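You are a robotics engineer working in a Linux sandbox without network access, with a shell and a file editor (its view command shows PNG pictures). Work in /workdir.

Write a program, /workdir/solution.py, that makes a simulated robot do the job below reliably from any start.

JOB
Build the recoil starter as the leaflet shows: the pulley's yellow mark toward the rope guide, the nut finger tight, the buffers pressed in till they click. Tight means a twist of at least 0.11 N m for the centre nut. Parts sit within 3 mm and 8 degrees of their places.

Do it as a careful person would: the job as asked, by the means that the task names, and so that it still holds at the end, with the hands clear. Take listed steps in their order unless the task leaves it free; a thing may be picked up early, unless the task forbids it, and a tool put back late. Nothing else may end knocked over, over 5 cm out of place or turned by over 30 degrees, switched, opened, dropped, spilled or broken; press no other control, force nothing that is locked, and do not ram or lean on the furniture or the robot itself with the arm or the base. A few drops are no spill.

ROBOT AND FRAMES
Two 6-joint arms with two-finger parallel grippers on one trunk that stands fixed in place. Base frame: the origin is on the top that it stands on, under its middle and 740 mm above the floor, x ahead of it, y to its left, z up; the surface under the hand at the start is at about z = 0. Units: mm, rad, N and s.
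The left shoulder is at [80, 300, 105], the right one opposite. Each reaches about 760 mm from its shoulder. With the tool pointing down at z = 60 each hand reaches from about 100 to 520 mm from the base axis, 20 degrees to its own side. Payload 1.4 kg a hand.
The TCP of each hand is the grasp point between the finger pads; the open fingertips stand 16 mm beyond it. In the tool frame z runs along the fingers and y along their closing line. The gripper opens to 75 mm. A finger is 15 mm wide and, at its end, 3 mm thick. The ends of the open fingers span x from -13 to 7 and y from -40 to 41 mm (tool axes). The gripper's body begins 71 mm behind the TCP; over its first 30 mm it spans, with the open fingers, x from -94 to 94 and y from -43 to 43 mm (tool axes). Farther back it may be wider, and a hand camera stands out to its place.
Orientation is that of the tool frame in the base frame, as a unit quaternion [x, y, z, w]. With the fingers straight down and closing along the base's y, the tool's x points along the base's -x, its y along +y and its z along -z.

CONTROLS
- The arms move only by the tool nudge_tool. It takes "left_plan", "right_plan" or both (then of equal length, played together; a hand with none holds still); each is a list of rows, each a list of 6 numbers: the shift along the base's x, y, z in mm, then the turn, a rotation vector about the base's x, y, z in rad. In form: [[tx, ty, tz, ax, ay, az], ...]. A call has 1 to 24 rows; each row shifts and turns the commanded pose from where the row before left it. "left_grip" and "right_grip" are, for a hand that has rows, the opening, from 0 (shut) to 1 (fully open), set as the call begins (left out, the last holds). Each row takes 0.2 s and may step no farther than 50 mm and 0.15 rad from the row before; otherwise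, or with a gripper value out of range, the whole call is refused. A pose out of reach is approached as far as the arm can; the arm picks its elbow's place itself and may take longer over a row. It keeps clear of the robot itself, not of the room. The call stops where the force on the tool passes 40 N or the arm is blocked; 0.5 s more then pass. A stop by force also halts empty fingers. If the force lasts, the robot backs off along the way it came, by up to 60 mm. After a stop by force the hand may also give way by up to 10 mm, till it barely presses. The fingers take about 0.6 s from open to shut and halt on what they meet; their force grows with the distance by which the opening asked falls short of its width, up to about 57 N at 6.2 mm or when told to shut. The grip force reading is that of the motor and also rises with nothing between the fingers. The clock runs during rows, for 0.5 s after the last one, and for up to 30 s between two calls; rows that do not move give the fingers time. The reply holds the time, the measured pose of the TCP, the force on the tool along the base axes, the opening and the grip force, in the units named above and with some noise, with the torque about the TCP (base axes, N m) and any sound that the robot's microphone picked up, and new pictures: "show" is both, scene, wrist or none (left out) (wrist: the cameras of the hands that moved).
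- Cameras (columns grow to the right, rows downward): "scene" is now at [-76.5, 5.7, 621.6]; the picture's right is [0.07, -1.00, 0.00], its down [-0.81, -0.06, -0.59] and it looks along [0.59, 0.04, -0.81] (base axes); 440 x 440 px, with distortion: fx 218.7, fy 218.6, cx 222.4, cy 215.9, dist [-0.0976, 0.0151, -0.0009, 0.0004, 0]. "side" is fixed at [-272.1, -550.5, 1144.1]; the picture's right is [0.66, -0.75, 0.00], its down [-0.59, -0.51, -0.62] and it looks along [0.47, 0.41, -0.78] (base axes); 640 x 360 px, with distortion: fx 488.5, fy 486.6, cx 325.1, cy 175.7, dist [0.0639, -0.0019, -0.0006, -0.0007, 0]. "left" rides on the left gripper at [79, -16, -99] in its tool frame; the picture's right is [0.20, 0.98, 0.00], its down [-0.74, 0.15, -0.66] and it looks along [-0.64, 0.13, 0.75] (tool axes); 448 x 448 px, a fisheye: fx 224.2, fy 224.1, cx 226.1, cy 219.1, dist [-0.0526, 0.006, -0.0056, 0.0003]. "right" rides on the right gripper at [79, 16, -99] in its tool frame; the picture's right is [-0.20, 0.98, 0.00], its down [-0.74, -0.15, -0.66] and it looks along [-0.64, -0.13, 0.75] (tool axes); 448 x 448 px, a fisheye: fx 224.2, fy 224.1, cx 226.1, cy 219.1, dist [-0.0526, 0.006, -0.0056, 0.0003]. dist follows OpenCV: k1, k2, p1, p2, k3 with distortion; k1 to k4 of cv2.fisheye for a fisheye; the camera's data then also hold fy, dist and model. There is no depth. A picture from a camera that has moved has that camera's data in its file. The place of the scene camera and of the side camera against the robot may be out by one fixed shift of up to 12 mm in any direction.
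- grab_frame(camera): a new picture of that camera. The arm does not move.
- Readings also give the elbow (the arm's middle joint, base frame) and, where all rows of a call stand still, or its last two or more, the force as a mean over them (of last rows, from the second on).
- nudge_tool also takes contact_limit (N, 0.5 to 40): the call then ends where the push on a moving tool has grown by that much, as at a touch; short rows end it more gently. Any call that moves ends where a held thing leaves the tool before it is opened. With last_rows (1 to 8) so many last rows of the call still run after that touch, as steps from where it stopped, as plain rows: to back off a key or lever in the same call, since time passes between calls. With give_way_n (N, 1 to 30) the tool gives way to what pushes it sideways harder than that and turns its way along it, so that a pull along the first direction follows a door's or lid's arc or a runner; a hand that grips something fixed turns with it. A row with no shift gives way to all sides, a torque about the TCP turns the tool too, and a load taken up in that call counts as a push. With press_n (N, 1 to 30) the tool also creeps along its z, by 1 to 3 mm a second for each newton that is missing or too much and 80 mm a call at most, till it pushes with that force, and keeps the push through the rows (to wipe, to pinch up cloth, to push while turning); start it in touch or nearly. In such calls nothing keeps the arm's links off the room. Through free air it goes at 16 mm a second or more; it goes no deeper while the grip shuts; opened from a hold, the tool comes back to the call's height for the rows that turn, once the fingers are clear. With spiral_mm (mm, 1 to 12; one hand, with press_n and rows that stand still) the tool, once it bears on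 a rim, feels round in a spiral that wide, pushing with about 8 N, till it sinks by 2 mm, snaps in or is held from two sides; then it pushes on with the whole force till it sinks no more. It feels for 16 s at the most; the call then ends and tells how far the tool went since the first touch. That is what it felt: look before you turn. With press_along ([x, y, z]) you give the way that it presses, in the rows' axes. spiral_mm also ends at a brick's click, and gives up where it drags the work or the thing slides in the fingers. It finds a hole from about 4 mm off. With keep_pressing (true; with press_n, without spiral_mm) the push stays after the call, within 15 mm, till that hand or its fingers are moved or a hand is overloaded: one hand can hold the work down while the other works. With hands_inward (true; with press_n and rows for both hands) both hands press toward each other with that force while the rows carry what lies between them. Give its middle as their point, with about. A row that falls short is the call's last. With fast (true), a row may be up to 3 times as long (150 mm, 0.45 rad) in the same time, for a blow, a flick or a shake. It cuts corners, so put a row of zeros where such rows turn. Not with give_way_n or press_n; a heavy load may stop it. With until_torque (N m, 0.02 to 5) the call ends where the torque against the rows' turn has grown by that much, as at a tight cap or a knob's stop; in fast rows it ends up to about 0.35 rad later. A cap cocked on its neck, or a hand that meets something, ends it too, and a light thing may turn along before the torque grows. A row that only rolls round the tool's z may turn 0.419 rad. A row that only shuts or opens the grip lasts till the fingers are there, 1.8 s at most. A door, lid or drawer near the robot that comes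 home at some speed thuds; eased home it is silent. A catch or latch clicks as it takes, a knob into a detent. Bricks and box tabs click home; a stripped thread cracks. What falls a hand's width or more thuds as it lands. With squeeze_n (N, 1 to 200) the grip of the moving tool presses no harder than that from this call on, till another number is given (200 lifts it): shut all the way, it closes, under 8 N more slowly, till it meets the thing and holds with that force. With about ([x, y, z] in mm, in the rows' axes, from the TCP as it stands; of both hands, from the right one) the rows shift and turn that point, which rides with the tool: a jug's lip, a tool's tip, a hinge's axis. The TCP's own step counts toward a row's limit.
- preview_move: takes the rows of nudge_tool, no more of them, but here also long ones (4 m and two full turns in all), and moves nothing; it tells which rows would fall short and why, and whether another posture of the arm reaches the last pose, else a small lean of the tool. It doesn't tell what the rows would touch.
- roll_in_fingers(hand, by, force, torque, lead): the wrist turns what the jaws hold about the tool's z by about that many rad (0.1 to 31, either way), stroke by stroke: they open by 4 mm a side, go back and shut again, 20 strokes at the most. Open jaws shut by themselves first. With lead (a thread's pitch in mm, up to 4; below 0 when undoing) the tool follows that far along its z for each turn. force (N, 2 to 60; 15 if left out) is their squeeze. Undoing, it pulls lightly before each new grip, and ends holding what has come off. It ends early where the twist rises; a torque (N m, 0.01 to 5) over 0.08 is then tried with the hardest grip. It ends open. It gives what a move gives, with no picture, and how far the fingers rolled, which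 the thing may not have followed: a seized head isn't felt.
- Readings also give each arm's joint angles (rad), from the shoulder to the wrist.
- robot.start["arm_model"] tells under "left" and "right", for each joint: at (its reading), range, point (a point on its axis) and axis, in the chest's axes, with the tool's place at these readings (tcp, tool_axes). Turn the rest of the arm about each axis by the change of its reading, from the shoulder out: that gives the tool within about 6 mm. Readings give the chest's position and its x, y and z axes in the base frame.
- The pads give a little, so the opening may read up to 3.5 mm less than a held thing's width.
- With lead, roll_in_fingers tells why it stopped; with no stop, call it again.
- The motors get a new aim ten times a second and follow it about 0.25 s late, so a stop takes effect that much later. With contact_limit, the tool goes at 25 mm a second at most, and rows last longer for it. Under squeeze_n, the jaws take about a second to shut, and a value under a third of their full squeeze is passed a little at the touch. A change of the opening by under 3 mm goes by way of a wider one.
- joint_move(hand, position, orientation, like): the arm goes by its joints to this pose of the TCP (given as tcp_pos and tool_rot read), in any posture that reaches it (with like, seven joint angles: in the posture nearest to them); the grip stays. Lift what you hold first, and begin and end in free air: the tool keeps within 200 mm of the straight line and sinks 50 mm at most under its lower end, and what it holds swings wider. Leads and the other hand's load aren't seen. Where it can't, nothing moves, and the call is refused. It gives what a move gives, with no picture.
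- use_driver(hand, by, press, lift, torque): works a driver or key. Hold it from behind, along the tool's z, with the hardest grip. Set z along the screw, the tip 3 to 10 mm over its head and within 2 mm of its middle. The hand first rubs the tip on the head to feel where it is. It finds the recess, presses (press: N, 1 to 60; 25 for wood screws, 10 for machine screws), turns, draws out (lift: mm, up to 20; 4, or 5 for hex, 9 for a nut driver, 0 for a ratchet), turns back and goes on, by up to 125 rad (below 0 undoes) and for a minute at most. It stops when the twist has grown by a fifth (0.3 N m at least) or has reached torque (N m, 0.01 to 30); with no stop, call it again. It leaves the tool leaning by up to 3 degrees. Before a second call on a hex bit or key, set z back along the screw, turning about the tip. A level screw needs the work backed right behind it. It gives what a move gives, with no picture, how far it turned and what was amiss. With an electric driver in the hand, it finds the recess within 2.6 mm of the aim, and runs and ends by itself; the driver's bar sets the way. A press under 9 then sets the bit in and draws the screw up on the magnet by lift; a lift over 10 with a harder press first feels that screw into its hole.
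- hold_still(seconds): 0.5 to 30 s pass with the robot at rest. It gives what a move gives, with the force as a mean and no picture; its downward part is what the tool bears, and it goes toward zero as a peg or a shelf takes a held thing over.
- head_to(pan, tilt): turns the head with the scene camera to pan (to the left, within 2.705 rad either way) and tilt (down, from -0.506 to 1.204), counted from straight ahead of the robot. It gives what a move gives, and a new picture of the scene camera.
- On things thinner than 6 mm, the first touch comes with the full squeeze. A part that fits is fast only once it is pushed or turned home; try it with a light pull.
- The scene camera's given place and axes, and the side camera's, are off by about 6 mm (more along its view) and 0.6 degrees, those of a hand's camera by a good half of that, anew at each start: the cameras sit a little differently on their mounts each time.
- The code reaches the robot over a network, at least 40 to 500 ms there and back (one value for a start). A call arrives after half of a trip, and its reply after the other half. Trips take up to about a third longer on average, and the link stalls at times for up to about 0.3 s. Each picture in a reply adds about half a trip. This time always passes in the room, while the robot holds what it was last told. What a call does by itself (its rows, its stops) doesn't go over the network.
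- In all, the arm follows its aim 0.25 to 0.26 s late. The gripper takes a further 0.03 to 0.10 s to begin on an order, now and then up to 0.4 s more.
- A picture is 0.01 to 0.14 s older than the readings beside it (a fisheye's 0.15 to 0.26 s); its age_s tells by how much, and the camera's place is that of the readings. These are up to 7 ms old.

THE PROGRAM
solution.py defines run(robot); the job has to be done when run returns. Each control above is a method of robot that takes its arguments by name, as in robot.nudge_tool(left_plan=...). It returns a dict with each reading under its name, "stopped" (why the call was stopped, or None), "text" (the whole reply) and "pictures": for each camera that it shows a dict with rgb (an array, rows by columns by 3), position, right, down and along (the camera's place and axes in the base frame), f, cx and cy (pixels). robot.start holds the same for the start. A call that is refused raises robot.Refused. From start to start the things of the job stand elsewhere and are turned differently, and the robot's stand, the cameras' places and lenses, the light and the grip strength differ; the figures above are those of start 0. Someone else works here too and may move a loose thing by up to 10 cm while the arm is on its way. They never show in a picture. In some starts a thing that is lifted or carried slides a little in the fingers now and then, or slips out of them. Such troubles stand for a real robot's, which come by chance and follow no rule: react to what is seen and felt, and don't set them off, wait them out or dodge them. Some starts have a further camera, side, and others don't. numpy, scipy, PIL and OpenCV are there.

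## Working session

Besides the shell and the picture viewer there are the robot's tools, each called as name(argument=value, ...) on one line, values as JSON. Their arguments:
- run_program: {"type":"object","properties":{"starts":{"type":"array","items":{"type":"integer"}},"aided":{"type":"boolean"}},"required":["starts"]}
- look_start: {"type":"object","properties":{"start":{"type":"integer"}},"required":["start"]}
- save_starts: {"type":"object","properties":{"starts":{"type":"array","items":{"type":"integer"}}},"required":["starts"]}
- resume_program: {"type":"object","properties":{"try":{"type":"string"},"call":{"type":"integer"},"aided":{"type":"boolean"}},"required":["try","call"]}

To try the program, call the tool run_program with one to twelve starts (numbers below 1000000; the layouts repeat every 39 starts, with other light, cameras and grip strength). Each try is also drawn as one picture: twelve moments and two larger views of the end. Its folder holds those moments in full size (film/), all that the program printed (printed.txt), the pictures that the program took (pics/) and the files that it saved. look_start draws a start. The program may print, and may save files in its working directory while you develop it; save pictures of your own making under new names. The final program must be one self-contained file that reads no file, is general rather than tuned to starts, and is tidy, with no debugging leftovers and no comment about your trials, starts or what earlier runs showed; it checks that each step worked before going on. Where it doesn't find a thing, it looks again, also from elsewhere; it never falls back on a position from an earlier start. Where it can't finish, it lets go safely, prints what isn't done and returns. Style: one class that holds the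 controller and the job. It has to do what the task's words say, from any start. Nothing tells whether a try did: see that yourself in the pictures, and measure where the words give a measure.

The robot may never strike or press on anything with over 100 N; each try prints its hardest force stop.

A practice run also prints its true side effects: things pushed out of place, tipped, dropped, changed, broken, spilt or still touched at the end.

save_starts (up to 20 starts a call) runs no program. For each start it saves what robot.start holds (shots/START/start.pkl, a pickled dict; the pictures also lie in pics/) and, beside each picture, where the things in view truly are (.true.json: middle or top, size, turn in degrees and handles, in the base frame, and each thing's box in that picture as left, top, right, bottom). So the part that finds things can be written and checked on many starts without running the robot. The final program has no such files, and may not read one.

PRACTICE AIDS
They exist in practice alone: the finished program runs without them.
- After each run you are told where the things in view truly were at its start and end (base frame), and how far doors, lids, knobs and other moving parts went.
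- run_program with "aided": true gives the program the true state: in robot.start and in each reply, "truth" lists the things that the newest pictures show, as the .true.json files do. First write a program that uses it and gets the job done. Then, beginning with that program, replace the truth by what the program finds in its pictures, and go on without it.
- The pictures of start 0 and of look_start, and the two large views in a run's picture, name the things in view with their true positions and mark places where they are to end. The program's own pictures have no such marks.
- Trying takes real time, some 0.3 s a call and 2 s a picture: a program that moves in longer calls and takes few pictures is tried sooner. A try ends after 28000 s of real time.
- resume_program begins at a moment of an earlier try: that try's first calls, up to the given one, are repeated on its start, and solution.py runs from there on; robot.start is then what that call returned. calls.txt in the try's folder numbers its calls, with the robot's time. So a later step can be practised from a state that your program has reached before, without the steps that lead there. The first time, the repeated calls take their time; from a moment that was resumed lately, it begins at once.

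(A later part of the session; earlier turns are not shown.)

```bash
cd /workdir && cat src/a_geometry.py src/b_solids.py src/c_parts.py src/d_vision.py
```

```text
"""Builds the recoil starter as its leaflet shows.

Lengths are in mm. A pose is a 4 x 4 matrix. The "read" frame is what the motors report; the
"world" is the frame that the cameras establish, with the bench top at z = 0.
"""
import contextlib
import functools
import itertools
from types import SimpleNamespace

import cv2
import numpy as np
from scipy import ndimage
from scipy.spatial.transform import Rotation

cv2.setNumThreads(1)

# ---------------------------------------------------------------- poses

DEG = np.pi / 180
X, Y, Z = np.eye(3)


def unit(v):
    return v / (np.linalg.norm(v, axis=-1, keepdims=True) + 1e-12)


def shift(x=0.0, y=0.0, z=0.0):
    pose = np.eye(4)
    pose[:3, 3] = x, y, z
    return pose


def turn(rotvec):
    pose = np.eye(4)
    pose[:3, :3] = cv2.Rodrigues(np.asarray(rotvec, float))[0]
    return pose


def inverse(pose):
    out = np.eye(4)
    out[:3, :3] = pose[:3, :3].T
    out[:3, 3] = -pose[:3, 3] @ pose[:3, :3]
    return out


def carry(pose, points):
    return np.asarray(points, float) @ pose[:3, :3].T + pose[:3, 3]


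def stepped(pose, step):
    """The pose shifted by step[:3] and turned about its own origin by step[3:]."""
    out = turn(step[3:]) @ pose
    out[:3, 3] = pose[:3, 3] + step[:3]
    return out


def step_between(a, b):
    m = b[:3, :3] @ a[:3, :3].T
    v = np.array([m[2, 1] - m[1, 2], m[0, 2] - m[2, 0], m[1, 0] - m[0, 1]]) / 2
    cosine = (np.trace(m) - 1) / 2
    if cosine < -0.9:
        v = Rotation.from_matrix(m).as_rotvec()
    else:
        v = unit(v) * np.arctan2(np.linalg.norm(v), cosine)
    return np.r_[b[:3, 3] - a[:3, 3], v]


def heading(v):
    return np.arctan2(v[1], v[0])


def wrapped(angle, period=2 * np.pi):
    return (angle + period / 2) % period - period / 2


def tilt_of(pose):
    return np.arccos(np.clip(pose[2, 2], -1, 1))


def levelled(pose, z):
    return shift(*pose[:2, 3], z) @ turn(heading(pose[:, 0]) * Z)


def robust_solution(misfit, x):
    """Makes a nearly linear misfit small, giving little weight to its outliers."""
    for _ in range(3):
        first = misfit(x)
        slopes = np.array([(misfit(x + 1e-4 * d) - first) / 1e-4 for d in np.eye(len(x))]).T
        step, weight = np.zeros(len(x)), np.ones(len(first))
        for _ in range(8):
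            step = np.linalg.lstsq(slopes * weight[:, None], -first * weight, rcond=None)[0]
            weight = (1 + ((first + slopes @ step) / 3) ** 2) ** -0.4
        x = x + step
        if abs(step).max() < 0.3:
            break
    return x


# ---------------------------------------------------------------- the arms

HANDS = ("left", "right")
SIDE = {"left": 1, "right": -1}
OTHER = {"left": "right", "right": "left"}
DOWN = np.diag([-1.0, 1, -1, 1])
UPPER_ARM, FOREARM, ELBOW_BEND, WRIST = 264.03, 252.25, 0.2401, 74.0
WRIST_TO_TCP = np.array([44.0, 0, 166.3])
JOINT_RANGE = np.array([[-2.58, 2.58], [-1.536, 2.059], [0.45, 3.054], [-1.536, 1.536],
                        [0.035, 3.107], [-2.059, 2.059]])
MOUNT = {"left": shift(79, -16.4, -99.3) @ turn([-0.59983, -0.48817, 1.30321]),
         "right": shift(79, 16.4, -99.3) @ turn([-0.51469, -0.63268, 1.68905])}
PITCH_LIMIT = JOINT_RANGE[3, 1] - 0.03
FULL_GAP = 75.0
TIP = 16.0


def arm_base(hand):
    return np.array([60.0, 300.0 * SIDE[hand], 105.0])


def forward(hand, q):
    s, fore = SIDE[hand], q[1] + q[2] - ELBOW_BEND
    wrist = shift(20 + UPPER_ARM * np.sin(q[1]) + FOREARM * np.sin(fore), 0,
                  UPPER_ARM * np.cos(q[1]) + FOREARM * np.cos(fore))
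    return (shift(*arm_base(hand)) @ turn(-s * q[0] * Z) @ wrist
            @ turn((q[1] + q[2] + q[3] - np.pi) * Y) @ shift(z=-WRIST)
            @ turn(s * (q[4] - np.pi / 2) * X) @ turn(s * q[5] * Z) @ DOWN @ shift(*WRIST_TO_TCP))


def backward(hand, pose):
    """Joint angles for tool poses (of any array shape); out of reach, the elbow is straight."""
    s, m = SIDE[hand], pose[..., :3, :3]
    x, y, z = np.moveaxis(pose[..., :3, 3] - m @ WRIST_TO_TCP - arm_base(hand), -1, 0)
    yaw = np.arctan2(y, x)
    cos, sin = np.cos(yaw)[..., None], np.sin(yaw)[..., None]
    ahead, aside = cos * m[..., 0, :] + sin * m[..., 1, :], cos * m[..., 1, :] - sin * m[..., 0, :]
    pitch = np.arctan2(-ahead[..., 2], -m[..., 2, 2])
    out, up = np.hypot(x, y) - 20 + WRIST * np.sin(pitch), z + WRIST * np.cos(pitch)
    bend = np.arccos(np.clip((out ** 2 + up ** 2 - UPPER_ARM ** 2 - FOREARM ** 2) / (2 * UPPER_ARM * FOREARM), -1, 1))
    lift = np.arctan2(out, up) - np.arctan2(FOREARM * np.sin(bend), UPPER_ARM + FOREARM * np.cos(bend))
    return np.stack([-s * yaw, lift, bend + ELBOW_BEND, pitch + np.pi - lift - bend - ELBOW_BEND,
                     np.pi / 2 + s * np.arcsin(np.clip(aside[..., 2], -1, 1)),
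                     s * np.arctan2(-aside[..., 0], aside[..., 1])], -1)


def leeway(q):
    """The least distance of joint angles from a limit."""
    return np.minimum(q - JOINT_RANGE[:, 0], JOINT_RANGE[:, 1] - q).min(-1)


# An arm's error: 6 joint offsets, 4 sags, the base's shift and tilt, the tool's shift and tilt.
ERROR_UNIT = np.repeat([DEG, 1, DEG, 1, DEG], [10, 3, 2, 3, 3])
USUAL_ERROR = ERROR_UNIT * [0, 0.2, 0.2, -0.4, 0, 0, 0.47, 0.14, 0.73, 0.5, -2, 0, 0, 0, -0.65, -1, 0, 1.3, 0, -0.1, 0]
ERROR_SIZE = ERROR_UNIT * [0.4, 0.3, 0.4, 4, 3.5, 3.5, 0.15, 0.15, 0.2, 0.2, 11, 4, 2.5, 0.25, 0.3, 0.3, 0.3, 0.4, 0.2, 0.2, 0.3]


def joint_error(q, error):
    _, lift, elbow, wrist, lean, _ = np.moveaxis(q, -1, 0)
    pitch = lift + elbow + wrist - np.pi
    hang = -np.sin(pitch) * np.sin(lean)
    fore = np.sin(lift + elbow - ELBOW_BEND) + 0.4 * hang
    load = [0 * lift, np.sin(lift) + 0.7 * fore - 1, fore - 1, hang, np.cos(lean) * np.cos(pitch), 0 * lift]
    return error[:6] + np.stack(load, -1) * np.r_[0, error[6:10], 0]


def end_errors(hand, error):
    base = shift(*arm_base(hand))
    return (shift(*error[10:13]) @ base @ turn([*error[13:15], 0]) @ inverse(base),
            shift(*error[15:18]) @ turn(error[18:21]))


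def true_tool(hand, q, error):
    """Where the tool really is when the motors read these angles."""
    base, tool = end_errors(hand, error)
    return base @ forward(hand, q + joint_error(q, error)) @ tool


def true_joints(hand, pose, error):
    """The angles that the motors read when the tool really is at these poses."""
    base, tool = end_errors(hand, error)
    q = real = backward(hand, inverse(base) @ pose @ inverse(tool))
    for _ in range(3):
        q = real - joint_error(q, error)
    return q


def posture(hand, bearing, reach, height, pitch=0.0, lean=0.0, roll=0.0):
    """A tool pose from where its wrist stands round the arm's base, the TCP's height and the wrist's angles."""
    pose = turn(bearing * Z) @ turn(-pitch * Y) @ turn(lean * X) @ turn(roll * Z) @ DOWN
    pose[:3, 3] = arm_base(hand) + reach * np.array([np.cos(bearing), np.sin(bearing), 0]) + pose[:3, :3] @ WRIST_TO_TCP
    pose[2, 3] = height
    return pose


def posture_of(hand, pose):
    s, q = SIDE[hand], backward(hand, pose)
    reach = np.linalg.norm((carry(pose, -WRIST_TO_TCP) - arm_base(hand))[:2])
    return np.array([-s * q[0], reach, pose[2, 3], np.pi - q[1:4].sum(), s * (q[4] - np.pi / 2), s * q[5]])


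# ---------------------------------------------------------------- solids

def circle(radius, x=0.0, y=0.0):
    a = np.linspace(0, 2 * np.pi, 48, endpoint=False)
    return np.c_[x + radius * np.cos(a), y + radius * np.sin(a)]


def oblong(x0, x1, y0, y1):
    return np.array([[x0, y0], [x1, y0], [x1, y1], [x0, y1]], float)


def rounded_square(half, radius):
    corners = []
    for k, (sx, sy) in enumerate(CORNERS):
        a = np.linspace(k, k + 1, 9) * np.pi / 2
        corners.append(np.c_[sx * (half - radius) + radius * np.cos(a), sy * (half - radius) + radius * np.sin(a)])
    return np.vstack(corners)


CORNERS = ((1, 1), (-1, 1), (-1, -1), (1, -1))


def shell(outline, *levels, hole=False):
    """An outline drawn up through levels; a level is z, or (z, how far the outline has grown)."""
    levels = [level if isinstance(level, tuple) else (level, 0.0) for level in levels]
    along = unit(np.roll(outline, -1, 0) - outline)
    normal = np.c_[along[:, 1], -along[:, 0]]
    mitre = unit(normal + np.roll(normal, 1, 0))
    mitre /= (mitre * normal).sum(1, keepdims=True)
    rings = np.array([np.c_[outline + mitre * grown, np.full(len(outline), z)] for z, grown in levels])
    return SimpleNamespace(rings=rings, hole=hole)


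def sampled(starts, ends, first, second, spacing):
    """Points along a chain of segments, each with its tangent and the normals of its two faces."""
    lengths = np.linalg.norm(ends - starts, axis=1)
    total = np.r_[0, np.cumsum(lengths)]
    count = max(1, round(total[-1] / spacing))
    at = (np.arange(count) + 0.5) * total[-1] / count
    k = np.searchsorted(total, at) - 1
    tangent = unit(ends - starts)[k]
    return np.stack([starts[k] + tangent * (at - total[k])[:, None], tangent, first[k], second[k]], 1)


def solid(colour, shells, paint=(), spacing=1.5, cell=0.5):
    """A body of shells: its edges (point, tangent, two face normals, the way out) and its voxels.

    paint holds closed outlines of marks on its faces, each with the normal of that face.
    """
    corners = np.vstack([s.rings.reshape(-1, 3) for s in shells if not s.hole])
    low = corners.min(0) - 1.5 * cell
    voxels = np.zeros(np.ceil((corners.max(0) - low) / cell + 3).astype(int)[::-1], np.uint8)
    edges = []
    for s in shells:
        rings, sign = s.rings, -1 if s.hole else 1
        for a, b in zip(rings, rings[1:]):
            for k, layer in enumerate(voxels):
                z = low[2] + k * cell
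                if a[0, 2] <= z < b[0, 2]:
                    ring = a + (b - a) * (z - a[0, 2]) / (b[0, 2] - a[0, 2])
                    cv2.fillPoly(layer, [np.int32((ring - low)[:, :2] / cell * 16)], int(not s.hole), shift=4)
        ahead = np.roll(rings, -1, 1)
        cap = np.tile(Z, (1, rings.shape[1], 1))
        faces = np.vstack([-cap, sign * unit(np.cross((ahead - rings)[:-1], np.diff(rings, axis=0))), cap])
        for k, ring in enumerate(rings):
            edges.append(sampled(ring, ahead[k], faces[k], faces[k + 1], spacing))
            if k and ring[0, 2] - rings[k - 1, 0, 2] > 0.6 * spacing:
                edges += [sampled(rings[k - 1, [j]], ring[[j]], faces[k, [j - 1]], faces[k, [j]], spacing)
                          for j in range(len(ring))]
    body = SimpleNamespace(colour=colour, low=low, cell=cell, voxels=voxels > 0, corners=corners,
                           middle=(corners.min(0) + corners.max(0)) / 2)
    body.radius = np.linalg.norm(corners - body.middle, axis=1).max()
    edges = np.vstack(edges)
    point, first, second = edges[:, 0], edges[:, 2], edges[:, 3]
    out, across = unit(first + second), unit(first - second)
    convex = (inside(body, point - 1.6 * cell * out) & ~inside(body, point + cell * (2 * out + 4 * across))
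              & ~inside(body, point + cell * (2 * out - 4 * across)))
    marks = []
    for ring, normal in paint:
        ahead = np.roll(ring, -1, 0)
        inward = unit(np.cross(normal, ahead - ring))
        inward *= np.sign(((ring.mean(0) - ring) * inward).sum())
        marks.append(sampled(ring, ahead, np.tile(normal, (len(ring), 1)), inward, 1.5 * spacing))
    edges = np.vstack([edges[convex]] + marks)
    body.painted = np.arange(len(edges)) >= convex.sum()
    away = np.where(body.painted[:, None], edges[:, 3], edges[:, 2] + edges[:, 3] * (colour != "pale"))
    body.edges = np.hstack([edges, away[:, None]])
    return body


def inside(body, points):
    index = ((points - body.low) / body.cell + 0.5).astype(np.int32)
    nz, ny, nx = body.voxels.shape
    return body.voxels[index[..., 2].clip(0, nz - 1), index[..., 1].clip(0, ny - 1), index[..., 0].clip(0, nx - 1)]


def hidden(body, points, eye, skip):
    """Which of the points the body hides from the eye (all in the body's frame), with parts more than skip away."""
    ray = unit(eye - points)
    to_middle = body.middle - points
    nearest = (to_middle * ray).sum(1)
    half = np.sqrt(np.maximum(body.radius ** 2 - (to_middle ** 2).sum(1) + nearest ** 2, 0))
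    near = np.maximum(nearest - half, skip)
    far = np.minimum(nearest + half, np.linalg.norm(eye - points, axis=1))
    test = far > near
    if test.any():
        at = near[test, None] + (far - near)[test, None] * np.linspace(0, 1, 48) ** 1.3
        test[test] = inside(body, points[test, None] + ray[test, None] * at[..., None]).any(1)
    return test


def flat(outline, z):
    return np.c_[outline, np.full(len(outline), z)], Z



def finger(side, gap=0.0):
    """A finger's shell in the tool's frame; each level is z, back, front, inner face, outer face."""
    levels = ((-54, -65.7, 7, 3.5, 24.8), (-12.6, -29, 7, 0.9, 7.6), (14.3, -5.5, 7, 0.1, 2.8), (16, -4.8, 5.5, 0.6, 1.5))
    rings = [np.c_[oblong(back, front, *sorted(side * (gap / 2 + np.array(faces)))), np.full(4, z)]
             for z, back, front, *faces in levels]
    return SimpleNamespace(rings=np.array(rings), hole=False)


FINGER = {side: solid("black", [finger(side)], (), 50, 0.8) for side in (-1, 1)}
OPEN_JAWS = solid("black", [finger(side, FULL_GAP) for side in (-1, 1)], (), 1.0, 0.6)


# ---------------------------------------------------------------- the kit
# The housing's frame: z along the shaft from the bench up, the rope guide's notch toward -y.

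PLATE_TOP, FLOOR, NOTCH, RIM, SHAFT_TOP, STUD_TOP, SOCKET = 18.0, 22.5, 37.0, 52.0, 68.2, 90.3, 52.0
PAWL_HOLE, HUB_TOP = 18.0, 23.3
PLATE = np.array([87.5, 71.5])
NUT_SEAT, THREAD, LEAD, FLAT = 78.8, 6.2, 1.0, np.pi / 3
PAWL_OUTLINE = np.array([[-4, -3], [0, -6], [3.5, -4.2], [5, 1], [2.5, 8], [-2, 15], [-6, 18], [-7, 17.3]])
HEXAGON = 8.0 * np.c_[np.sin(-np.arange(6) * np.pi / 3), np.cos(np.arange(6) * np.pi / 3)]


def housing_solid():
    shells = [shell(rounded_square(66, 14), PLATE_TOP, RIM),
              shell(rounded_square(62, 10), FLOOR, RIM, hole=True),
              shell(oblong(-6.5, 6.5, -67, -60), NOTCH, RIM, hole=True)]
    for x, y in SOCKET * np.array(CORNERS):
        shells += [shell(circle(10.4, x, y), FLOOR, RIM - 0.8), shell(circle(5.8, x, y), RIM - 0.8, RIM + 2.9),
                   shell(circle(5, x, y), RIM - 12, RIM + 2.9, hole=True)]
    paint = [flat(oblong(-3, 3, -61, -43.5), FLOOR)]
    for k, x, (y, facing) in itertools.product(range(4), range(-40, 41, 8), ((-66, -Y), (-62, Y))):
        if k or abs(x) > 20:
            wall = turn(k * np.pi / 2 * Z)
            paint.append((carry(wall, np.insert(oblong(x - 1.6, x + 1.6, 26.3, 46), 1, y, 1)), carry(wall, facing)))
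    return solid("red", shells, paint, 4.0, 0.8)


HOUSING = housing_solid()
SHAFT = solid("steel", [shell(circle(6.9), FLOOR, SHAFT_TOP - 2, (SHAFT_TOP, -1.8)),
                        shell(circle(2.8), SHAFT_TOP, STUD_TOP - 1, (STUD_TOP, -0.8))])
RING = solid("red", [shell(circle(30.5), FLOOR, FLOOR + 4), shell(circle(27), FLOOR, FLOOR + 4, hole=True),
< truncated lines 359-390 >
...t;
    stands: those in which it may be laid down; entry: how far over its seat it meets what guides it there;
    drop: how far over its seat it is let go."""
    return SimpleNamespace(count=count, order=order, rests=[np.eye(4), *rests], stands=stands, reversible=reversible,
                           step=step * DEG, entry=entry - drop, drop=drop)


QUARTERS = [turn(k * np.pi / 2 * Z) for k in range(4)]
ON_SIDE, UPSIDE_DOWN = turn(np.pi / 2 * X), turn(np.pi * X)
PAWL_ON_BACK, PAWL_ON_BELLY = (turn(-np.pi / 2 * Y) @ turn(angle * DEG * Z) for angle in (-8.4, 160.5))
KIND = {
    "cassette": kind_of(order=1, step=15, entry=68),
    "disc": kind_of(entry=57, drop=4),
    "pulley": kind_of(order=1, step=12, entry=55.5),
    "pawl": kind_of(2, 1, [PAWL_ON_BACK, PAWL_ON_BELLY, UPSIDE_DOWN], [PAWL_ON_BACK, UPSIDE_DOWN], entry=9),
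    "bush": kind_of(rests=[ON_SIDE], reversible=True, entry=32),
    "retainer": kind_of(entry=22),
    "nut": kind_of(order=6, rests=[turn(np.pi / 2 * Y)], reversible=True, step=20, entry=5.5),
    "guide": kind_of(order=2, rests=[ON_SIDE, turn(np.pi / 2 * Y)], entry=18),
    "baffle": kind_of(order=4, entry=28),
    "buffer": kind_of(4, rests=[ON_SIDE, UPSIDE_DOWN], stands=[ON_SIDE], entry=10),
    "shim board": kind_of(order=2),
    "parts board": kind_of(order=2),
}
FLAT_THINGS = ("parts board", "shim board", "baffle")

# The leaflet's steps in their order, with the parts' seats on the housing; those of the pawls are on the pulley.
SEATS = {
    "cassette": [shift(z=FLOOR)],
    "disc": [shift(z=FLOOR + 11)],
    "pulley": [shift(z=FLOOR + 12.5)],
    "pawl": [half @ shift(PAWL_HOLE, 0, HUB_TOP) for half in QUARTERS[::2]],
    "bush": [shift(z=FLOOR + 12.5 + HUB_TOP)],
    "retainer": [shift(z=NUT_SEAT - 11)],
    "nut": [shift(z=NUT_SEAT + THREAD) @ turn(angle * DEG * Z) for angle in (0, 15, 30, 45)],
    "guide": [shift(0, -64, NOTCH - 3)],
    "baffle": [shift(z=RIM)],
    "buffer": [shift(x, y, RIM - 7) for x, y in SOCKET * np.array(CORNERS)],
}


# ---------------------------------------------------------------- seeing

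WOOD = np.array([168.0, 136.0, 97.0])
EDGE_BIAS = 0.25  # pixels by which blur and glare may swell a whole outline
CONTRAST = np.float32([[1 / 3, 1 / 3, 1 / 3], [0.9, -0.9, 0], [0.45, 0.45, -0.9]])
TINT_CONTRAST = np.float32([[0.07, 0.07, 0.07], [0.81, -1, 0], [0.4, 0.575, -1.5]])  # nearly blind to shadows on wood


def ramp(value, low, high):
    return np.clip((value - low) / (high - low), 0, 1)


def likeness(rgb, kind):
    """How well colours fit a material, from 0 to 1."""
    r, g, b = np.moveaxis(np.log(rgb + 8), -1, 0)
    warm, yellow = r - g, g - b
    if kind == "red":
        return ramp(warm - np.maximum(0.6 * yellow, 0), 0.2, 0.42)
    if kind == "green":
        return ramp(-warm, 0.1, 0.35) * ramp(yellow, 0.15, 0.33)
    if kind == "blue":
        return ramp(-yellow, 0.15, 0.36) * ramp(-warm, 0.05, 0.2)
    if kind == "brass":
        return ramp(yellow, 0.56, 0.85) * ramp(warm, 0.0, 0.12) * ramp(yellow - warm, 0.1, 0.3)
    if kind == "yellow":
        return ramp(yellow - 1.5 * abs(warm), 0.2, 0.45) * ramp(g, 4.2, 4.6)
    if kind == "wood":
        return ramp(warm, 0.08, 0.16) * ramp(warm, 0.55, 0.4) * ramp(yellow, 0.17, 0.27) * ramp(yellow, 0.8, 0.6)
    neutral = ramp(abs(r - b), 0.47, 0.27) * ramp(abs(warm), 0.35, 0.2)
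    if kind == "pale":
        return ramp(g, 4.92, 5.17) * ramp(yellow, 0.1, 0.2)
    if kind == "grey":
        return np.maximum(neutral, ramp(np.maximum(r, b), 3.8, 3.4))
    if kind == "black":
        return np.maximum(neutral, ramp(np.maximum(r, b), 3.8, 3.4)) * ramp(g, 4.9, 4.55)
    if kind == "white":
        return neutral * ramp(g, 4.4, 4.85)
    return neutral * ramp(g, 3.9, 4.4)


def project(view, points):
    """Pixels of points given in the camera's frame."""
    x, y, z = np.moveaxis(points, -1, 0)
    k = view.dist
    if view.fisheye:
        r = np.hypot(x, y) + 1e-9
        angle = np.arctan2(r, z)
        a2 = np.minimum(angle ** 2, 2.0)
        scale = angle * (1 + a2 * (k[0] + a2 * (k[1] + a2 * (k[2] + a2 * k[3])))) / r
    else:
        z = np.maximum(z, 1e-3)
        r2 = np.minimum((x * x + y * y) / z ** 2, 3.0)
        scale = (1 + r2 * (k[0] + r2 * k[1])) / z
    return np.stack([x * scale, y * scale], -1) * view.focal + view.centre


def pixels(view, points):
    return project(view, carry(inverse(view.pose), points))


def sight(view, uv):
    """Directions in the world of pixels of a hand's camera."""
    xy = (np.asarray(uv, float) - view.centre) / view.focal
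    bent = angle = np.linalg.norm(xy, axis=-1, keepdims=True)
    for _ in range(8):
        angle = bent / np.polyval(np.r_[view.dist[::-1], 1], angle ** 2)
    return np.concatenate([unit(xy) * np.sin(angle), np.cos(angle)], -1) @ view.pose[:3, :3].T


def in_frame(view, uv, margin=5):
    size = np.array(view.rgb.shape[1::-1])
    ok = ((uv > margin) & (uv < size - 1 - margin)).all(-1)
    if view.fisheye:
        off = (uv - view.centre) / view.focal
        on_gripper = (off[..., 1] > 0.36) & (abs(off[..., 0]) < 0.75)
        ok &= (np.linalg.norm(off, axis=-1) < 1.045 - margin / view.focal[0]) & ~on_gripper
    return ok


def lookup(image, uv):
    uv = np.float32(uv)
    out = cv2.remap(image, uv if uv.ndim == 3 else uv[None], None, cv2.INTER_LINEAR, borderMode=cv2.BORDER_REPLICATE)
    return out if uv.ndim == 3 else out[0]


def make_view(picture):
    pose = shift(*picture["position"])
    pose[:3, :3] = Rotation.from_matrix(np.array([picture[k] for k in ("right", "down", "along")]).T).as_matrix()
    return SimpleNamespace(rgb=np.ascontiguousarray(picture["rgb"], np.uint8), pose=pose, blockers=[], balance=np.ones(3, np.float32),
                           focal=np.array([picture["f"], picture.get("fy", picture["f"])]),
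                           centre=np.array([picture["cx"], picture["cy"]]),
                           dist=np.array(picture.get("dist", np.zeros(5)), float),
                           fisheye=picture.get("model") == "fisheye")


def visible(view, points, others=()):
    """Which points the view shows, past the fingers and the other (body, pose) pairs."""
    seen = in_frame(view, pixels(view, points))
    for body, pose in itertools.chain(view.blockers, others):
        back = inverse(pose)
        seen[seen] = ~hidden(body, carry(back, points[seen]), carry(back, view.pose[:3, 3]), 2.5)
    return seen


def outline(view, body, pose, others=()):
    """Indices of the body's edge points that the view should show; of pale wood, only the lit top stands out."""
    own_eye = carry(inverse(pose), view.pose[:3, 3])
    point, _, first, second, _ = np.moveaxis(body.edges, 1, 0)
    ray = unit(own_eye - point)
    a, b = (ray * first).sum(1), (ray * second).sum(1)
    against = second[:, 2] > 0.9 if body.colour == "pale" else a * b < 0
    index = np.flatnonzero(np.where(body.painted, a > 0.3, against))
    index = index[visible(view, carry(pose, point[index]), others)]
    lifted = point[index] + unit(first + second)[index] * 1.8 * body.cell
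    return index[~hidden(body, lifted, own_eye, body.cell)]


def drawn(view, edges, pose):
    """For edge points: pixel, outward normal in the picture, and pixels along it per mm in the world."""
    world = carry(pose, edges[:, 0])
    uv = pixels(view, world + np.vstack([np.zeros(3), 0.1 * np.eye(3)])[:, None])
    slope = (uv[1:] - uv[0]) * 10
    tangent = np.einsum("knj,nk->nj", slope, edges[:, 1] @ pose[:3, :3].T)
    normal = unit(tangent[:, ::-1] * [1, -1])
    gain = np.einsum("knj,nj->nk", slope, normal)
    sign = np.where((gain * (edges[:, 4] @ pose[:3, :3].T)).sum(1) < 0, -1, 1)[:, None]
    return uv[0], normal * sign, gain * sign


def edge_offsets(view, uv, normal, reach, kind):
    """How far along each normal the picture's likeliest edge lies, and how clear it is (0 to 1)."""
    at = np.arange(-np.ceil(2 * reach) - 4, np.ceil(2 * reach) + 4.1) / 2
    line = uv[:, None] + normal[:, None] * at[:, None]
    rgb = sum(lookup(view.rgb, line + normal[:, None, ::-1] * [side, -side]) / np.float32(3) for side in (-0.8, 0, 0.8))
    rgb *= view.balance
    colour, like = rgb @ (TINT_CONTRAST if kind in ("brass", "blue", "green") else CONTRAST).T, likeness(rgb, kind)
    change = np.linalg.norm(colour[:, 4:-1] - colour[:, 1:-4], axis=2)
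    before, here, after = change[:, :-2], change[:, 1:-1], change[:, 2:]
    at = at[3:-4] + 0.25
    strength = here / (rgb[:, 3:-4].mean(2) + 30)
    inner, outer = like[:, :-7], like[:, 7:]
    clear = strength ** 2 / (strength ** 2 + 0.07 ** 2) * (0.3 + 0.7 * inner) * (1 - 0.55 * outer)
    merit = ((here >= before) & (here > after)) * clear * strength ** 0.4 * np.exp(-1.2 * (at / reach) ** 2)
    best = np.arange(len(uv)), merit.argmax(1)
    bend = np.minimum(before[best] - 2 * here[best] + after[best], -1e-6)
    offset = at[best[1]] + 0.5 * np.clip((before[best] - after[best]) / (2 * bend), -0.5, 0.5)
    return offset, clear[best] * (merit[best] > 0)


def spread(*sigma):
    """An information matrix from six standard deviations (three in mm, three in degrees)."""
    return np.diag(1 / (np.array(sigma, float) * [1, 1, 1, DEG, DEG, DEG]) ** 2)


def fit(body, pose, views, prior, reach=(6, 4, 3, 2, 1.5), others=(), anchor=None):
    """Moves the body till its edges lie on those of the pictures.

    Gives its pose, the information on it, the share of its visible edge that was found (score), and a merit
    by which poses that show more or less of their edge can be compared.
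    """
    anchor = pose if anchor is None else anchor
    looseness = spread(0.4, 0.4, 0.4, 0.15, 0.15, 0.15)
    for limit in reach:
        information, pull, found, count = np.zeros((6, 6)), np.zeros(6), 0.0, 0
        for view in views:
            edges = body.edges[outline(view, body, pose, others)]
            if len(edges) < 4:
                continue
            uv, normal, gain = drawn(view, edges, pose)
            offset, clear = edge_offsets(view, uv, normal, limit, body.colour)
            rows = np.c_[gain, np.cross(edges[:, 0] @ pose[:3, :3].T, gain)]
            left = offset
            for _ in range(3):
                weight = clear / (1 + (left / (0.35 * limit)) ** 2) ** 2 / (0.5 + 0.1 * limit) ** 2
                swell = weight / (weight.sum() + 1 / EDGE_BIAS ** 2)
                plain = (rows - swell @ rows).T * weight
                h, g = plain @ rows, plain @ offset
                left = offset - rows @ np.linalg.solve(h + prior, g + prior @ step_between(pose, anchor))
            share = looseness @ np.linalg.inv(h + looseness) if len(views) > 1 else np.eye(6)
            information, pull = information + share @ h, pull + share @ g
            found, count = found + (clear * np.exp(-(left / 0.9) ** 2)).sum(), count + len(edges)
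        pose = stepped(pose, np.linalg.solve(information + prior, pull + prior @ step_between(pose, anchor)))
    return SimpleNamespace(pose=pose, information=information, count=count,
                           score=found / (count + 4), merit=found / (count + 4) ** 0.4)


def grid(low, high, cell, z=0.0):
    """Points of a level plane, as rows of y and columns of x."""
    x, y = np.meshgrid(np.arange(low[0], high[0], cell), np.arange(low[1], high[1], cell))
    return np.stack([x, y, np.full_like(x, z)], -1)


def colours_at(view, points):
    uv = pixels(view, points)
    return lookup(view.rgb, uv) * view.balance, in_frame(view, uv)


def balanced(view):
    """Scales the view's colours so that the bench's wood looks the same in all pictures."""
    rgb, seen = colours_at(view, grid(view.pose[:2, 3] - 260, view.pose[:2, 3] + 260, 8.0))
    rgb = rgb[seen]
    for _ in range(2):
        wood = rgb[likeness(rgb * view.balance, "wood") > 0.05]
        if len(wood) > 60:
            view.balance = np.float32(WOOD / np.median(wood, axis=0))
    return view


def patches(mask):
    """The connected parts of a mask, each as a pair of index arrays, largest first."""
    labels, _ = ndimage.label(mask)
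    found = [tuple(index + side.start for index, side in zip(np.nonzero(labels[window] == k + 1), window))
             for k, window in enumerate(ndimage.find_objects(labels))]
    return sorted(found, key=lambda patch: -len(patch[0]))


def red_patches(view):
    """Middles of the red patches on the bench that are about as large as the housing."""
    points = grid((60, -600), (680, 600), 4.0, FLOOR)
    rgb, seen = colours_at(view, points)
    mask = ndimage.binary_closing((likeness(rgb, "red") > 0.5) & seen, iterations=2)
    return [points[patch].mean(0) for patch in patches(mask) if 400 < len(patch[0]) < 2500]


def housing_in(view, point):
    """Fits the housing to the red patch near the point, turned by any number of quarter turns."""
    points, aimed = grid(point - 190, point + 190, 2.0, 38), SimpleNamespace(**vars(view))
    wrist = 1.4 * view.pose[:3, 3] - 0.4 * point
    for first in (True, False):
        rgb, seen = colours_at(aimed, points)
        red = patches(ndimage.binary_closing((likeness(rgb, "red") > 0.5) & seen, iterations=3))
        if not red:
            return None
        middle, _, angle = cv2.minAreaRect(np.float32(points[red[0]][:, :2]))
        if first:
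            swing = np.cross(unit([*middle, 38] - wrist), unit([*point[:2], 38] - wrist))
            aimed.pose = shift(*wrist) @ turn(swing) @ shift(*-wrist) @ view.pose
    starts = [view.pose @ inverse(aimed.pose) @ shift(*middle, z) @ turn((angle + more) * DEG * Z)
              for more in (-10, 0, 10) for z in (-15, 0, 15)]
    return max((fit(HOUSING, pose, [view], spread(20, 20, 20, 4, 4, 15), (18, 14, 11, 9, 7, 5, 4, 3, 2, 1.5))
                for pose in starts), key=lambda f: f.merit)


def housing_near(view, pose, others=()):
    """Fits the housing where it is expected; if that doesn't do, wherever the view shows it."""
    found = fit(HOUSING, pose, [view], spread(3, 3, 3, 1, 1, 1), (7, 5, 3, 2, 1.5), others)
    anywhere = found.score < 0.36 and found.count > 200 and housing_in(view, carry(pose, FLOOR * Z))
    if not anywhere:
        return found
    start = min((anywhere.pose @ quarter for quarter in QUARTERS), key=lambda turned: extent(turned, pose))
    return max(found, fit(HOUSING, start, [view], spread(5, 5, 5, 2, 2, 2), (3, 2, 1.5), others), key=lambda f: f.merit)


def notch_evidence(view, pose):
    """How well the view agrees with the housing's notch, vents and yellow mark lying as in this pose."""
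    mark = carry(pose, np.linspace([0, -58, FLOOR], [0, -45, FLOOR], 8))
    return (likeness(colours_at(view, mark)[0], "yellow").mean()
            + fit(HOUSING, pose, [view], spread(1, 1, 1, 0.3, 0.3, 0.3), (2, 1.5)).score)


def sighting(view, found):
    """The joints' readings, where the camera saw the housing, and the covariance of that."""
    return view.q, inverse(view.pose) @ found.pose, np.linalg.inv(found.information + spread(50, 50, 50, 20, 20, 20))
```

```bash
cd /workdir && sed -n 28,66p src/c_parts.py; cat src/e_room.py src/f_finding.py
```

```text
SHAFT = solid("steel", [shell(circle(6.9), FLOOR, SHAFT_TOP - 2, (SHAFT_TOP, -1.8)),
                        shell(circle(2.8), SHAFT_TOP, STUD_TOP - 1, (STUD_TOP, -0.8))])
RING = solid("red", [shell(circle(30.5), FLOOR, FLOOR + 4), shell(circle(27), FLOOR, FLOOR + 4, hole=True),
                     shell(oblong(25, 32, -5, 5), FLOOR, FLOOR + 4, hole=True)], (), 20)
BODY = {
    "cassette": solid("black", [shell(circle(25.9), (0, -0.4), 0.5, 10.8), shell(oblong(24, 32.6, -3.6, 3.6), 0.5, 10.8),
                                shell(circle(7.6), 0, 11, hole=True)], [flat(circle(23), 10.4)], 2.0),
    "disc": solid("steel", [shell(circle(26), 0, 1.5), shell(circle(7.5), 0, 1.5, hole=True)], (), 1.5, 0.4),
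    "pulley": solid("white", [shell(circle(42), 0, 2.5), shell(circle(38), 2.5, 9), shell(circle(42), 9, 11.3),
                              shell(circle(27), 11.3, HUB_TOP), shell(circle(7.4), 0, HUB_TOP, hole=True)],
                    [flat(circle(3.2, x, 0), HUB_TOP) for x in (-PAWL_HOLE, PAWL_HOLE)]
                    + [flat(oblong(-3.5, 3.5, -41, -28), 11.3)], 2.0),
    "pawl": solid("green", [shell(PAWL_OUTLINE, 0, 8), shell(circle(2.6), (-9, -1.0), -8, 0)], (), 1.0, 0.3),
    "bush": solid("brass", [shell(circle(9.75), 0, 8, (9, -1.0)), shell(circle(7.3), 0, 9, hole=True)], (), 1.0, 0.3),
    "retainer": solid("black", [shell(circle(24), 0, 2), shell(circle(10.5), 2, 11),
                                shell(circle(3.5), 0, 11, hole=True)]),
    "nut": solid("steel", [shell(HEXAGON, 0, 12), shell(circle(3.5), 0, 12, hole=True)], (), 1.0, 0.3),
    "guide": solid("brass", [shell(oblong(-10, 10, -7.5, -2.5), 0, 18), shell(oblong(-10, 10, 2.5, 7.5), 0, 18),
                             shell(oblong(-6, 6, -3, 3), 3, 18)], (), 1.0, 0.3),
    "baffle": solid("black", [shell(rounded_square(66, 14), 0, 2.7), shell(circle(48.9), 2.7, 15),
                              shell(circle(44.8), 0, 15, hole=True)]
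                    + [shell(circle(8, x, y), 0, 2.7, hole=True) for x, y in SOCKET * np.array(CORNERS)], (), 3.0, 0.6),
    "buffer": solid("blue", [shell(circle(4.6), (0, -1.2), 1.5, 10), shell(circle(9.2), (10, -1.0), 11, 20, (21, -1.0))],
                    (), 1.0, 0.3),
    "shim board": solid("pale", [shell(oblong(-36, 36, -36, 36), 0, 11), shell(oblong(11, 19, -28, 28), 11, 18),
                                 shell(oblong(-19, -11, -28, 28), 11, 18)], (), 2.5, 0.8),
    "parts board": solid("pale", [shell(oblong(-90, 90, -56, 56), 0, 18)], (), 4.0, 1.2),
}
SHEET = solid("white", [shell(oblong(-210, 210, 0, 310), -4, 0)], (), 10, 1.0)
CASSETTE_DRUM = solid("black", [shell(circle(27), 0, 11.5)], (), 50, 1.0)
COLUMN = solid("black", [shell(circle(45), 0, 400)], (), 50, 5.0)


def kind_of(count=1, order=24, rests=(), stands=(np.eye(4),), reversible=False, step=30, entry=0.0, drop=0.0):
    """order: how often it looks the same in a full turn; rests: turns by which it can lie other than upright;
    stands: those in which it may be laid down; entry: how far over its seat it meets what guides it there;
    drop: how far over its seat it is let go."""
    return SimpleNamespace(count=count, order=order, rests=[np.eye(4), *rests], stands=stands, reversible=reversible,
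                           step=step * DEG, entry=entry - drop, drop=drop)
# ---------------------------------------------------------------- keeping clear

def box(half_x, half_y, bottom, top, x=0.0, y=0.0, corner=0.0, wall=1e4):
    return x, y, (bottom + top) / 2, half_x, half_y, (top - bottom) / 2, corner, wall


def drum(radius, bottom, top, x=0.0, y=0.0, wall=1e4):
    return box(radius, radius, bottom, top, x, y, radius, wall)


BULK = {
    "housing": [box(*PLATE, 0, PLATE_TOP), box(62, 62, 0, FLOOR, corner=10), box(66, 66, 0, RIM, corner=14, wall=4),
                box(11, 14, 0, 29, x=-77), box(11, 14, 0, 29, x=77), drum(7, 0, SHAFT_TOP), drum(3, 0, STUD_TOP)]
    + [drum(10.4, 0, RIM + 1, x, y) for x, y in SOCKET * np.array(CORNERS)],
    "surroundings": [box(1500, 50, 0, 900, y=450), box(200, 260, 0, 230, 850, 130), box(200, 260, 0, 230, -850, 130)],
    "leaflet": [box(213, 157, -20, 1, y=155)],
    "bench": [box(2000, 2000, -200, 0)],
    "pole": [drum(58, 0, 40), drum(38, 0, 700)],
    "arm base": [box(39, 103, 0, 4), drum(36, 0, 70), drum(42, 60, 170)],
    "cassette": [drum(26, 0, 11), box(5, 4, 0, 6.5, x=28)],
    "disc": [drum(26, 0, 1.5)],
    "pulley": [drum(42, 0, 11.3), drum(27, 0, HUB_TOP), drum(1.8, 0, 26, 20, 14), drum(1.8, 0, 26, -20, -14)],
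    "pawl": [drum(5, 0, 8), drum(4.5, 0, 8, -1.5, 7), drum(3, 0, 8, -4, 14.5), drum(2.6, -9, 0)],
    "bush": [drum(10, 0, 9)],
    "retainer": [drum(24, 0, 2), drum(10.5, 0, 11)],
    "nut": [drum(7.5, 0, 12)],
    "guide": [box(10, 7.5, 0, 18)],
    "baffle": [box(66, 66, 0, 2.7, corner=14, wall=21), drum(62, 0, 2.7, wall=17), drum(48.9, 0, 15, wall=4.1)],
    "buffer": [drum(4.6, 0, 10), drum(9.5, 10, 21)],
    "shim board": [box(36, 36, 0, 11), box(4, 28, 0, 18, x=15), box(4, 28, 0, 18, x=-15)],
    "parts board": [box(90, 56, 0, 18), box(75, 36, 0, 24)],
}
FLOORS = {"parts board": BULK["parts board"][:1], "shim board": [box(36, 36, 0, 11), box(19, 28, 0, 18)],
          "baffle": BULK["baffle"][:2], "cassette": BULK["cassette"][:1], "pulley": BULK["pulley"][:2],
          "retainer": BULK["retainer"][:1]}
LEAFLET = shift(0, 195, 4) @ turn(59 * DEG * X)
WORK_AREA = np.array([[-520, -400], [520, 280]])


def room_of(things):
    """The blocks of all things, each given as (blocks, pose), ready for distances()."""
    return SimpleNamespace(blocks=np.vstack([blocks for blocks, _ in things]),
                           frames=np.array([inverse(pose) for blocks, pose in things for _ in blocks]))


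def distances(room, points):
    """Signed distance from each block (rows) to each point (columns)."""
    b = room.blocks[:, None]
    local = points @ room.frames[:, :3, :3].transpose(0, 2, 1) + room.frames[:, None, :3, 3]
    x, y, z = np.moveaxis(abs(local - b[..., :3]) - b[..., 3:6], -1, 0)

    def joined(u, v):
        return np.hypot(np.maximum(u, 0), np.maximum(v, 0)) + np.minimum(np.maximum(u, v), 0)

    across = joined(x + b[..., 6], y + b[..., 6]) - b[..., 6]
    return joined(np.maximum(across, -across - b[..., 7]), z)


def clearances(room, balls, pose):
    return (distances(room, carry(pose, balls[:, :3])) - balls[:, 3]).min(1)


@functools.lru_cache(maxsize=None)
def hand_balls(gap):
    """Balls (x, y, z, radius) that stand for a hand with this opening, in the tool's frame."""
    balls = [(x, y, -82, 19) for x in (-79, -44, -8) for y in (-32, 0, 32)]
    balls += [(-90, y, -75, 5) for y in (-39, 39)]
    balls += [(-44, 0, -118, 38), (-44, 0, -166, 46), (79, 14, -103, 24), (79, -14, -103, 24),
              (50, 0, -128, 24), (14, 0, -138, 24)]
    for side in (-1, 1):
        rings = finger(side, gap).rings
        balls += [(x, side * (gap / 2 + y), z, 4) for x, z in ((-50, -37), (-60, -44), (-72, -49), (-82, -52), (-91, -55))
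                  for y in (7, 15, -0.45 * z)]
        for z in (16, 14.3, 10, 5, -1, -8, -16, -25, -34, -44, -54):
            a, b, c, d = (np.array([np.interp(z, rings[:, 0, 2], rings[:, j, k]) for k in range(3)]) for j in range(4))
            for start, end in ((a, b), (d, c)):
                balls += [(*p, 0.045 * (TIP - z)) for p in np.linspace(start, end, 4 + int((TIP - z) / 16))]
    return np.array(balls, float)


def extent(a, b, lever=120.0):
    step = step_between(a, b)
    return np.linalg.norm(step[:3]) + lever * np.linalg.norm(step[3:])


def within_reach(hand, aim, margin, error):
    """The tool's pose in that posture, drawn in or tipped forward as far as the joints' limits ask."""
    aim = np.array(aim, float)
    for _ in range(300):
        pose = posture(hand, *aim)
        q = true_joints(hand, pose, error)
        over = q - np.clip(q, JOINT_RANGE[:, 0] + margin, JOINT_RANGE[:, 1] - margin)
        if over[2]:
            aim[1] += 2 * np.sign(over[2])
        elif over.any():
            aim[3:] += 0.008 * np.sign(over[3:]) * [1, -SIDE[hand], -SIDE[hand]]
        else:
            break
    return pose


def tipped(hand, pose, error):
    """The pose, tipped about the fingertips as far as the wrist's pitch limit asks."""
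    for _ in range(12):
        q = true_joints(hand, pose, error)
        over = q[3] - PITCH_LIMIT
        if over < 0.002:
            break
        tips = shift(*carry(pose, (TIP - 4) * Z))
        pose = tips @ turn(-0.45 * over * carry(turn(-SIDE[hand] * q[0] * Z), Y)) @ inverse(tips) @ pose
    return pose


def route(hand, start, goal, height, reach, error):
    """Poses from start to goal: up to that height and off the arm's base, in to that reach, across, out and down."""
    legs = []
    for pose in (start, goal):
        low = posture_of(hand, pose)
        nearest = np.linalg.norm((carry(pose, [TIP * Z, MOUNT[hand][:3, 3]]) - arm_base(hand))[:, :2], axis=1).min()
        high = np.r_[low[0], low[1] + max(140 - nearest, 0) * (low[2] < 100), max(start[2, 3], goal[2, 3], height), low[3:]]
        legs.append([low, high, np.r_[high[0], min(high[1], reach), high[2:]]])
    knots, path = legs[0] + legs[1][::-1], [start]
    for a, b in zip(knots, knots[1:]):
        count = int(np.ceil(np.linalg.norm((b - a) * [b[1] + 60, 1, 1.3, 260, 260, 220]) / 15))
        path += [within_reach(hand, aim, 0.04, error) for aim in np.linspace(a, b, count + 1)[1:]]
    return path[:max(1, len(path) - 1)] + [goal]


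# ---------------------------------------------------------------- finding things on the bench

CELL = 2.0
GOOD_FIT = 0.3


def middle_of(kind, pose):
    return carry(pose, BODY[kind].middle)


def top_of(kind, pose):
    return np.r_[middle_of(kind, pose)[:2], carry(pose, BODY[kind].corners)[:, 2].max()]


def resting(kind, rest, yaw, spot):
    """The pose of a thing that lies in that way and heading, with its middle over the spot."""
    pose = turn(yaw * Z) @ rest
    pose[:3, 3] = spot - np.r_[middle_of(kind, pose)[:2], carry(pose, BODY[kind].corners)[:, 2].min()]
    return pose


def headings(kind, rest, step):
    """Headings, about a step apart, in which a thing that lies in that way looks different."""
    period = 2 * np.pi / (KIND[kind].order if abs(rest[2, 2]) > 0.9 else 1 + KIND[kind].reversible)
    return np.linspace(0, period, int(np.ceil(period / step - 0.01)), endpoint=False)


def ground(points, things):
    """The height of the bench, or of the flat things on it, under each point."""
    flat_points = points.reshape(-1, 3)
    heights = np.zeros(len(flat_points))
    for blocks, pose in things:
        near = np.flatnonzero(np.linalg.norm(flat_points[:, :2] - pose[:2, 3], axis=1) < 120)
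        for block in blocks:
            top = carry(pose, (block[2] + block[5] - 0.1) * Z)
            level = top[2] - (flat_points[near, :2] - top[:2]) @ pose[:2, 2] / pose[2, 2]
            on = distances(room_of([([block], pose)]), np.c_[flat_points[near, :2], level])[0] < 0
            heights[near[on]] = np.maximum(heights[near[on]], level[on] + 0.1)
    return heights.reshape(points.shape[:-1])


def settled(kind, pose, floors):
    """The pose without the small lean and the gap under it that are errors of sight."""
    ups = np.vstack([(rest @ symmetries(kind))[:, 2, :3] for rest in KIND[kind].rests]) @ pose[:3, :3].T
    lean = np.cross(ups[ups[:, 2].argmax()], Z)
    if np.linalg.norm(lean) * BODY[kind].radius < 2.4:
        middle = shift(*middle_of(kind, pose))
        pose = middle @ turn(lean) @ inverse(middle) @ pose
    corners = carry(pose, BODY[kind].corners)
    gap = corners[:, 2].min() - ground(corners, floors).max()
    return shift(z=-gap * (abs(gap) < 3)) @ pose


def mosaic(views, points, others):
    """The colours of a grid of points, each from the views that show it best."""
    coarse = points[::3, ::3]
    total, weights = np.zeros(points.shape, np.float32), np.full(points.shape[:2], 1e-20, np.float32)
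    for view in views:
        ray = view.pose[:3, 3] - coarse
        weight = 250 * ray[..., 2] ** 2 / np.linalg.norm(ray, axis=-1) ** 3
        near = weight > 0.13
        near[near] = visible(view, coarse[near], others)
        weight = ndimage.binary_erosion(near, border_value=1) * weight ** 7
        weight = np.kron(weight, np.ones((3, 3)))[:points.shape[0], :points.shape[1]]
        for window in ndimage.find_objects(np.uint8(weight > 0)):
            total[window] += colours_at(view, points[window])[0] * weight[window][..., None]
            weights[window] += weight[window]
    return np.where(weights[..., None] > 1e-12, total / weights[..., None], WOOD).astype(np.float32)


@functools.lru_cache(maxsize=None)
def stencil(kind, yaw):
    """A filter that answers to the thing's footprint and against the band round it."""
    body = BODY[kind]
    band = 3 if body.radius < 20 else 5
    half = CELL * (int(body.radius / CELL) + band + 2)
    points = carry(turn(-yaw * Z), grid((-half, -half), (half + 1, half + 1), CELL)) + body.middle * [1, 1, 0]
    inner = np.any([inside(body, points + z * Z) for z in (0.7, 5)], axis=0)
    if body.radius < 20:
        inner = ndimage.binary_fill_holes(inner)
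    outer = ndimage.binary_dilation(inner, iterations=band + 2) & ~ndimage.binary_dilation(inner, iterations=2)
    return np.float32(inner / inner.sum() - outer / outer.sum())


def likely_places(kind, rgb, free, count):
    """Cells of a mosaic where the colours suggest the thing, each with a heading and how strongly they do."""
    colour = BODY[kind].colour
    like = likeness(rgb, "grey" if colour == "black" or kind == "disc" else colour)
    if kind == "shim board":
        like = np.maximum(like, likeness(rgb, "steel"))
    yaws = headings(kind, np.eye(4), 15 * DEG) if kind in FLAT_THINGS else [0.0]
    answers = np.array([cv2.filter2D(like, -1, stencil(kind, yaw)) for yaw in yaws])
    best = answers.max(0) * free
    peaks = np.argwhere((best == ndimage.maximum_filter(best, int(0.4 * BODY[kind].radius) + 2)) & (best > 0.12))
    peaks = sorted(map(tuple, peaks), key=lambda cell: -best[cell])[:count]
    return [(cell, yaws[answers[(..., *cell)].argmax()], best[cell]) for cell in peaks]


def best_views(views, kind, point, others, count=3):
    """The nearest views that show the surroundings of the point from above."""
    radius = 0.5 * BODY[kind].radius
    around = point + radius * np.array([X, -X, Y, -Y, 0.3 * Z])
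    ranked, others = [], [(body, pose) for body, pose in others if body is not SHAFT]
    for view in views:
        ray = view.pose[:3, 3] - point
        distance = np.linalg.norm(ray)
        if distance < 330 + 4 * radius + 0.4 * ray[2] and ray[2] > 0.42 * distance:
            share = visible(view, around, others).mean()
            if share > 0.7:
                ranked.append((distance ** 1.5 / np.sqrt(ray[2]) / share, view))
    return [view for _, view in sorted(ranked, key=lambda pair: pair[0])[:count]]


def match(kind, spot, yaw, views, others, floors):
    """The pose, among all the ways in which the thing can lie at the spot, that fits the views best."""
    body = BODY[kind]
    level, loose = spread(8, 8, 2, 0.6, 0.6, 20), spread(3, 3, 3, 9, 9, 9)
    scale = views[0].focal[0] / np.linalg.norm(views[0].pose[:3, 3] - spot)
    reach = np.array([3, 2.2, 1.6, 1.2]) * max(1.2, scale * (1.2 + body.radius / 30))
    starts = [resting(kind, rest, angle, spot) for rest in KIND[kind].rests
              for angle in ([yaw] if body.radius > 70 else headings(kind, rest, KIND[kind].step))]
    rough = sorted((fit(body, pose, views[:2], level, reach, others) for pose in starts), key=lambda f: -f.merit)
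    fits = [(1.0, fit(body, f.pose, views, level, (3, 2, 2, 1.5), others)) for f in rough[:4]]
    if len(views) > 1:
        fits += [(0.9, fit(body, f.pose, views, loose, (4, 3, 3, 2, 2, 1.5, 1.5), others)) for f in rough[:3]]
    for trust, found in fits:
        corners = carry(found.pose, body.corners)
        floating = max((corners[:, 2] - ground(corners, floors)).min(), -corners[:, 2].min())
        trust *= ramp(floating, 10, 3)
        found.score, found.merit = trust * found.score, trust * found.merit
    return max((found for _, found in fits), key=lambda f: f.merit)


def refit(kind, pose, views, others, thoroughly):
    """The best fit of a thing near the pose in which it is expected."""
    fits = [fit(BODY[kind], pose, views, spread(3, 3, 1.5, 1, 1, 5), others=others)]
    for angle in (0, -15, 15, -30, 30)[:thoroughly * (5 if KIND[kind].order == 1 else 1)]:
        fits.append(fit(BODY[kind], pose @ turn(angle * DEG * Z), views, spread(3, 3, 3, 4, 4, 12), (9, 6, 4, 3, 2, 1.5), others))
    fits[0].merit *= 1.06
    return max(fits, key=lambda f: f.merit)


def with_tab(pose, views, others):
    """The cassette's pose, turned to where the pictures show its dark tab, if they clearly do."""
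    tab, yaws = np.array(list(itertools.product((28.5, 30.2, 32), np.linspace(-3.2, 3.2, 5), (4, 7, 10)))), np.arange(360) * DEG
    points = np.array([carry(pose @ turn(yaw * Z), tab) for yaw in yaws])
    dark, count = np.zeros((2, len(yaws)))
    for view in views:
        seen = visible(view, points.reshape(-1, 3), [(CASSETTE_DRUM, pose), *others]).reshape(points.shape[:2])
        dark, count = dark + (seen * likeness(colours_at(view, points)[0], "black")).sum(1), count + seen.sum(1)
    share = ndimage.gaussian_filter1d(dark / (count + 6), 1.5, mode="wrap")
    return pose @ turn(yaws[share.argmax()] * Z) if share.max() > np.percentile(share, 75) + 0.3 else pose


def fit_in_hand(kind, pose, view, others):
    """The fit, in the tool's frame, of a part that may have slid or swung between the fingers."""
    body = BODY[kind]
    best = fit(body, pose, [view], spread(0.7, 0.3, 0.5, 1, 1.5, 1.5), (5, 4, 3, 2, 1.5), others)
    across = unit(np.cross(middle_of(kind, pose) - view.pose[:3, 3], Y))
    slid = max((fit(body, shift(*slide * across + 12 * Z) @ turn(swing * DEG * Y) @ shift(z=-12) @ pose, [view],
                    spread(2, 0.3, 2, 1, 8, 2), (6, 5, 4, 3, 2, 1.5), others, pose)
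                for slide in (-8, -4, 0, 4, 8) for swing in (-14, 0, 14)), key=lambda f: f.score)
    return slid if slid.score > 1.15 * best.score + 0.03 else best


def overlap(a, b):
    """Whether two finds are the same thing on the bench."""
    small, large = sorted(BODY[find.kind].radius for find in (a, b))
    apart = np.linalg.norm((middle_of(a.kind, a.pose) - middle_of(b.kind, b.pose))[:2])
    if a.kind in FLAT_THINGS or b.kind in FLAT_THINGS:
        return a.kind in FLAT_THINGS and b.kind in FLAT_THINGS and apart < 0.8 * large
    return apart < 0.75 * large
```

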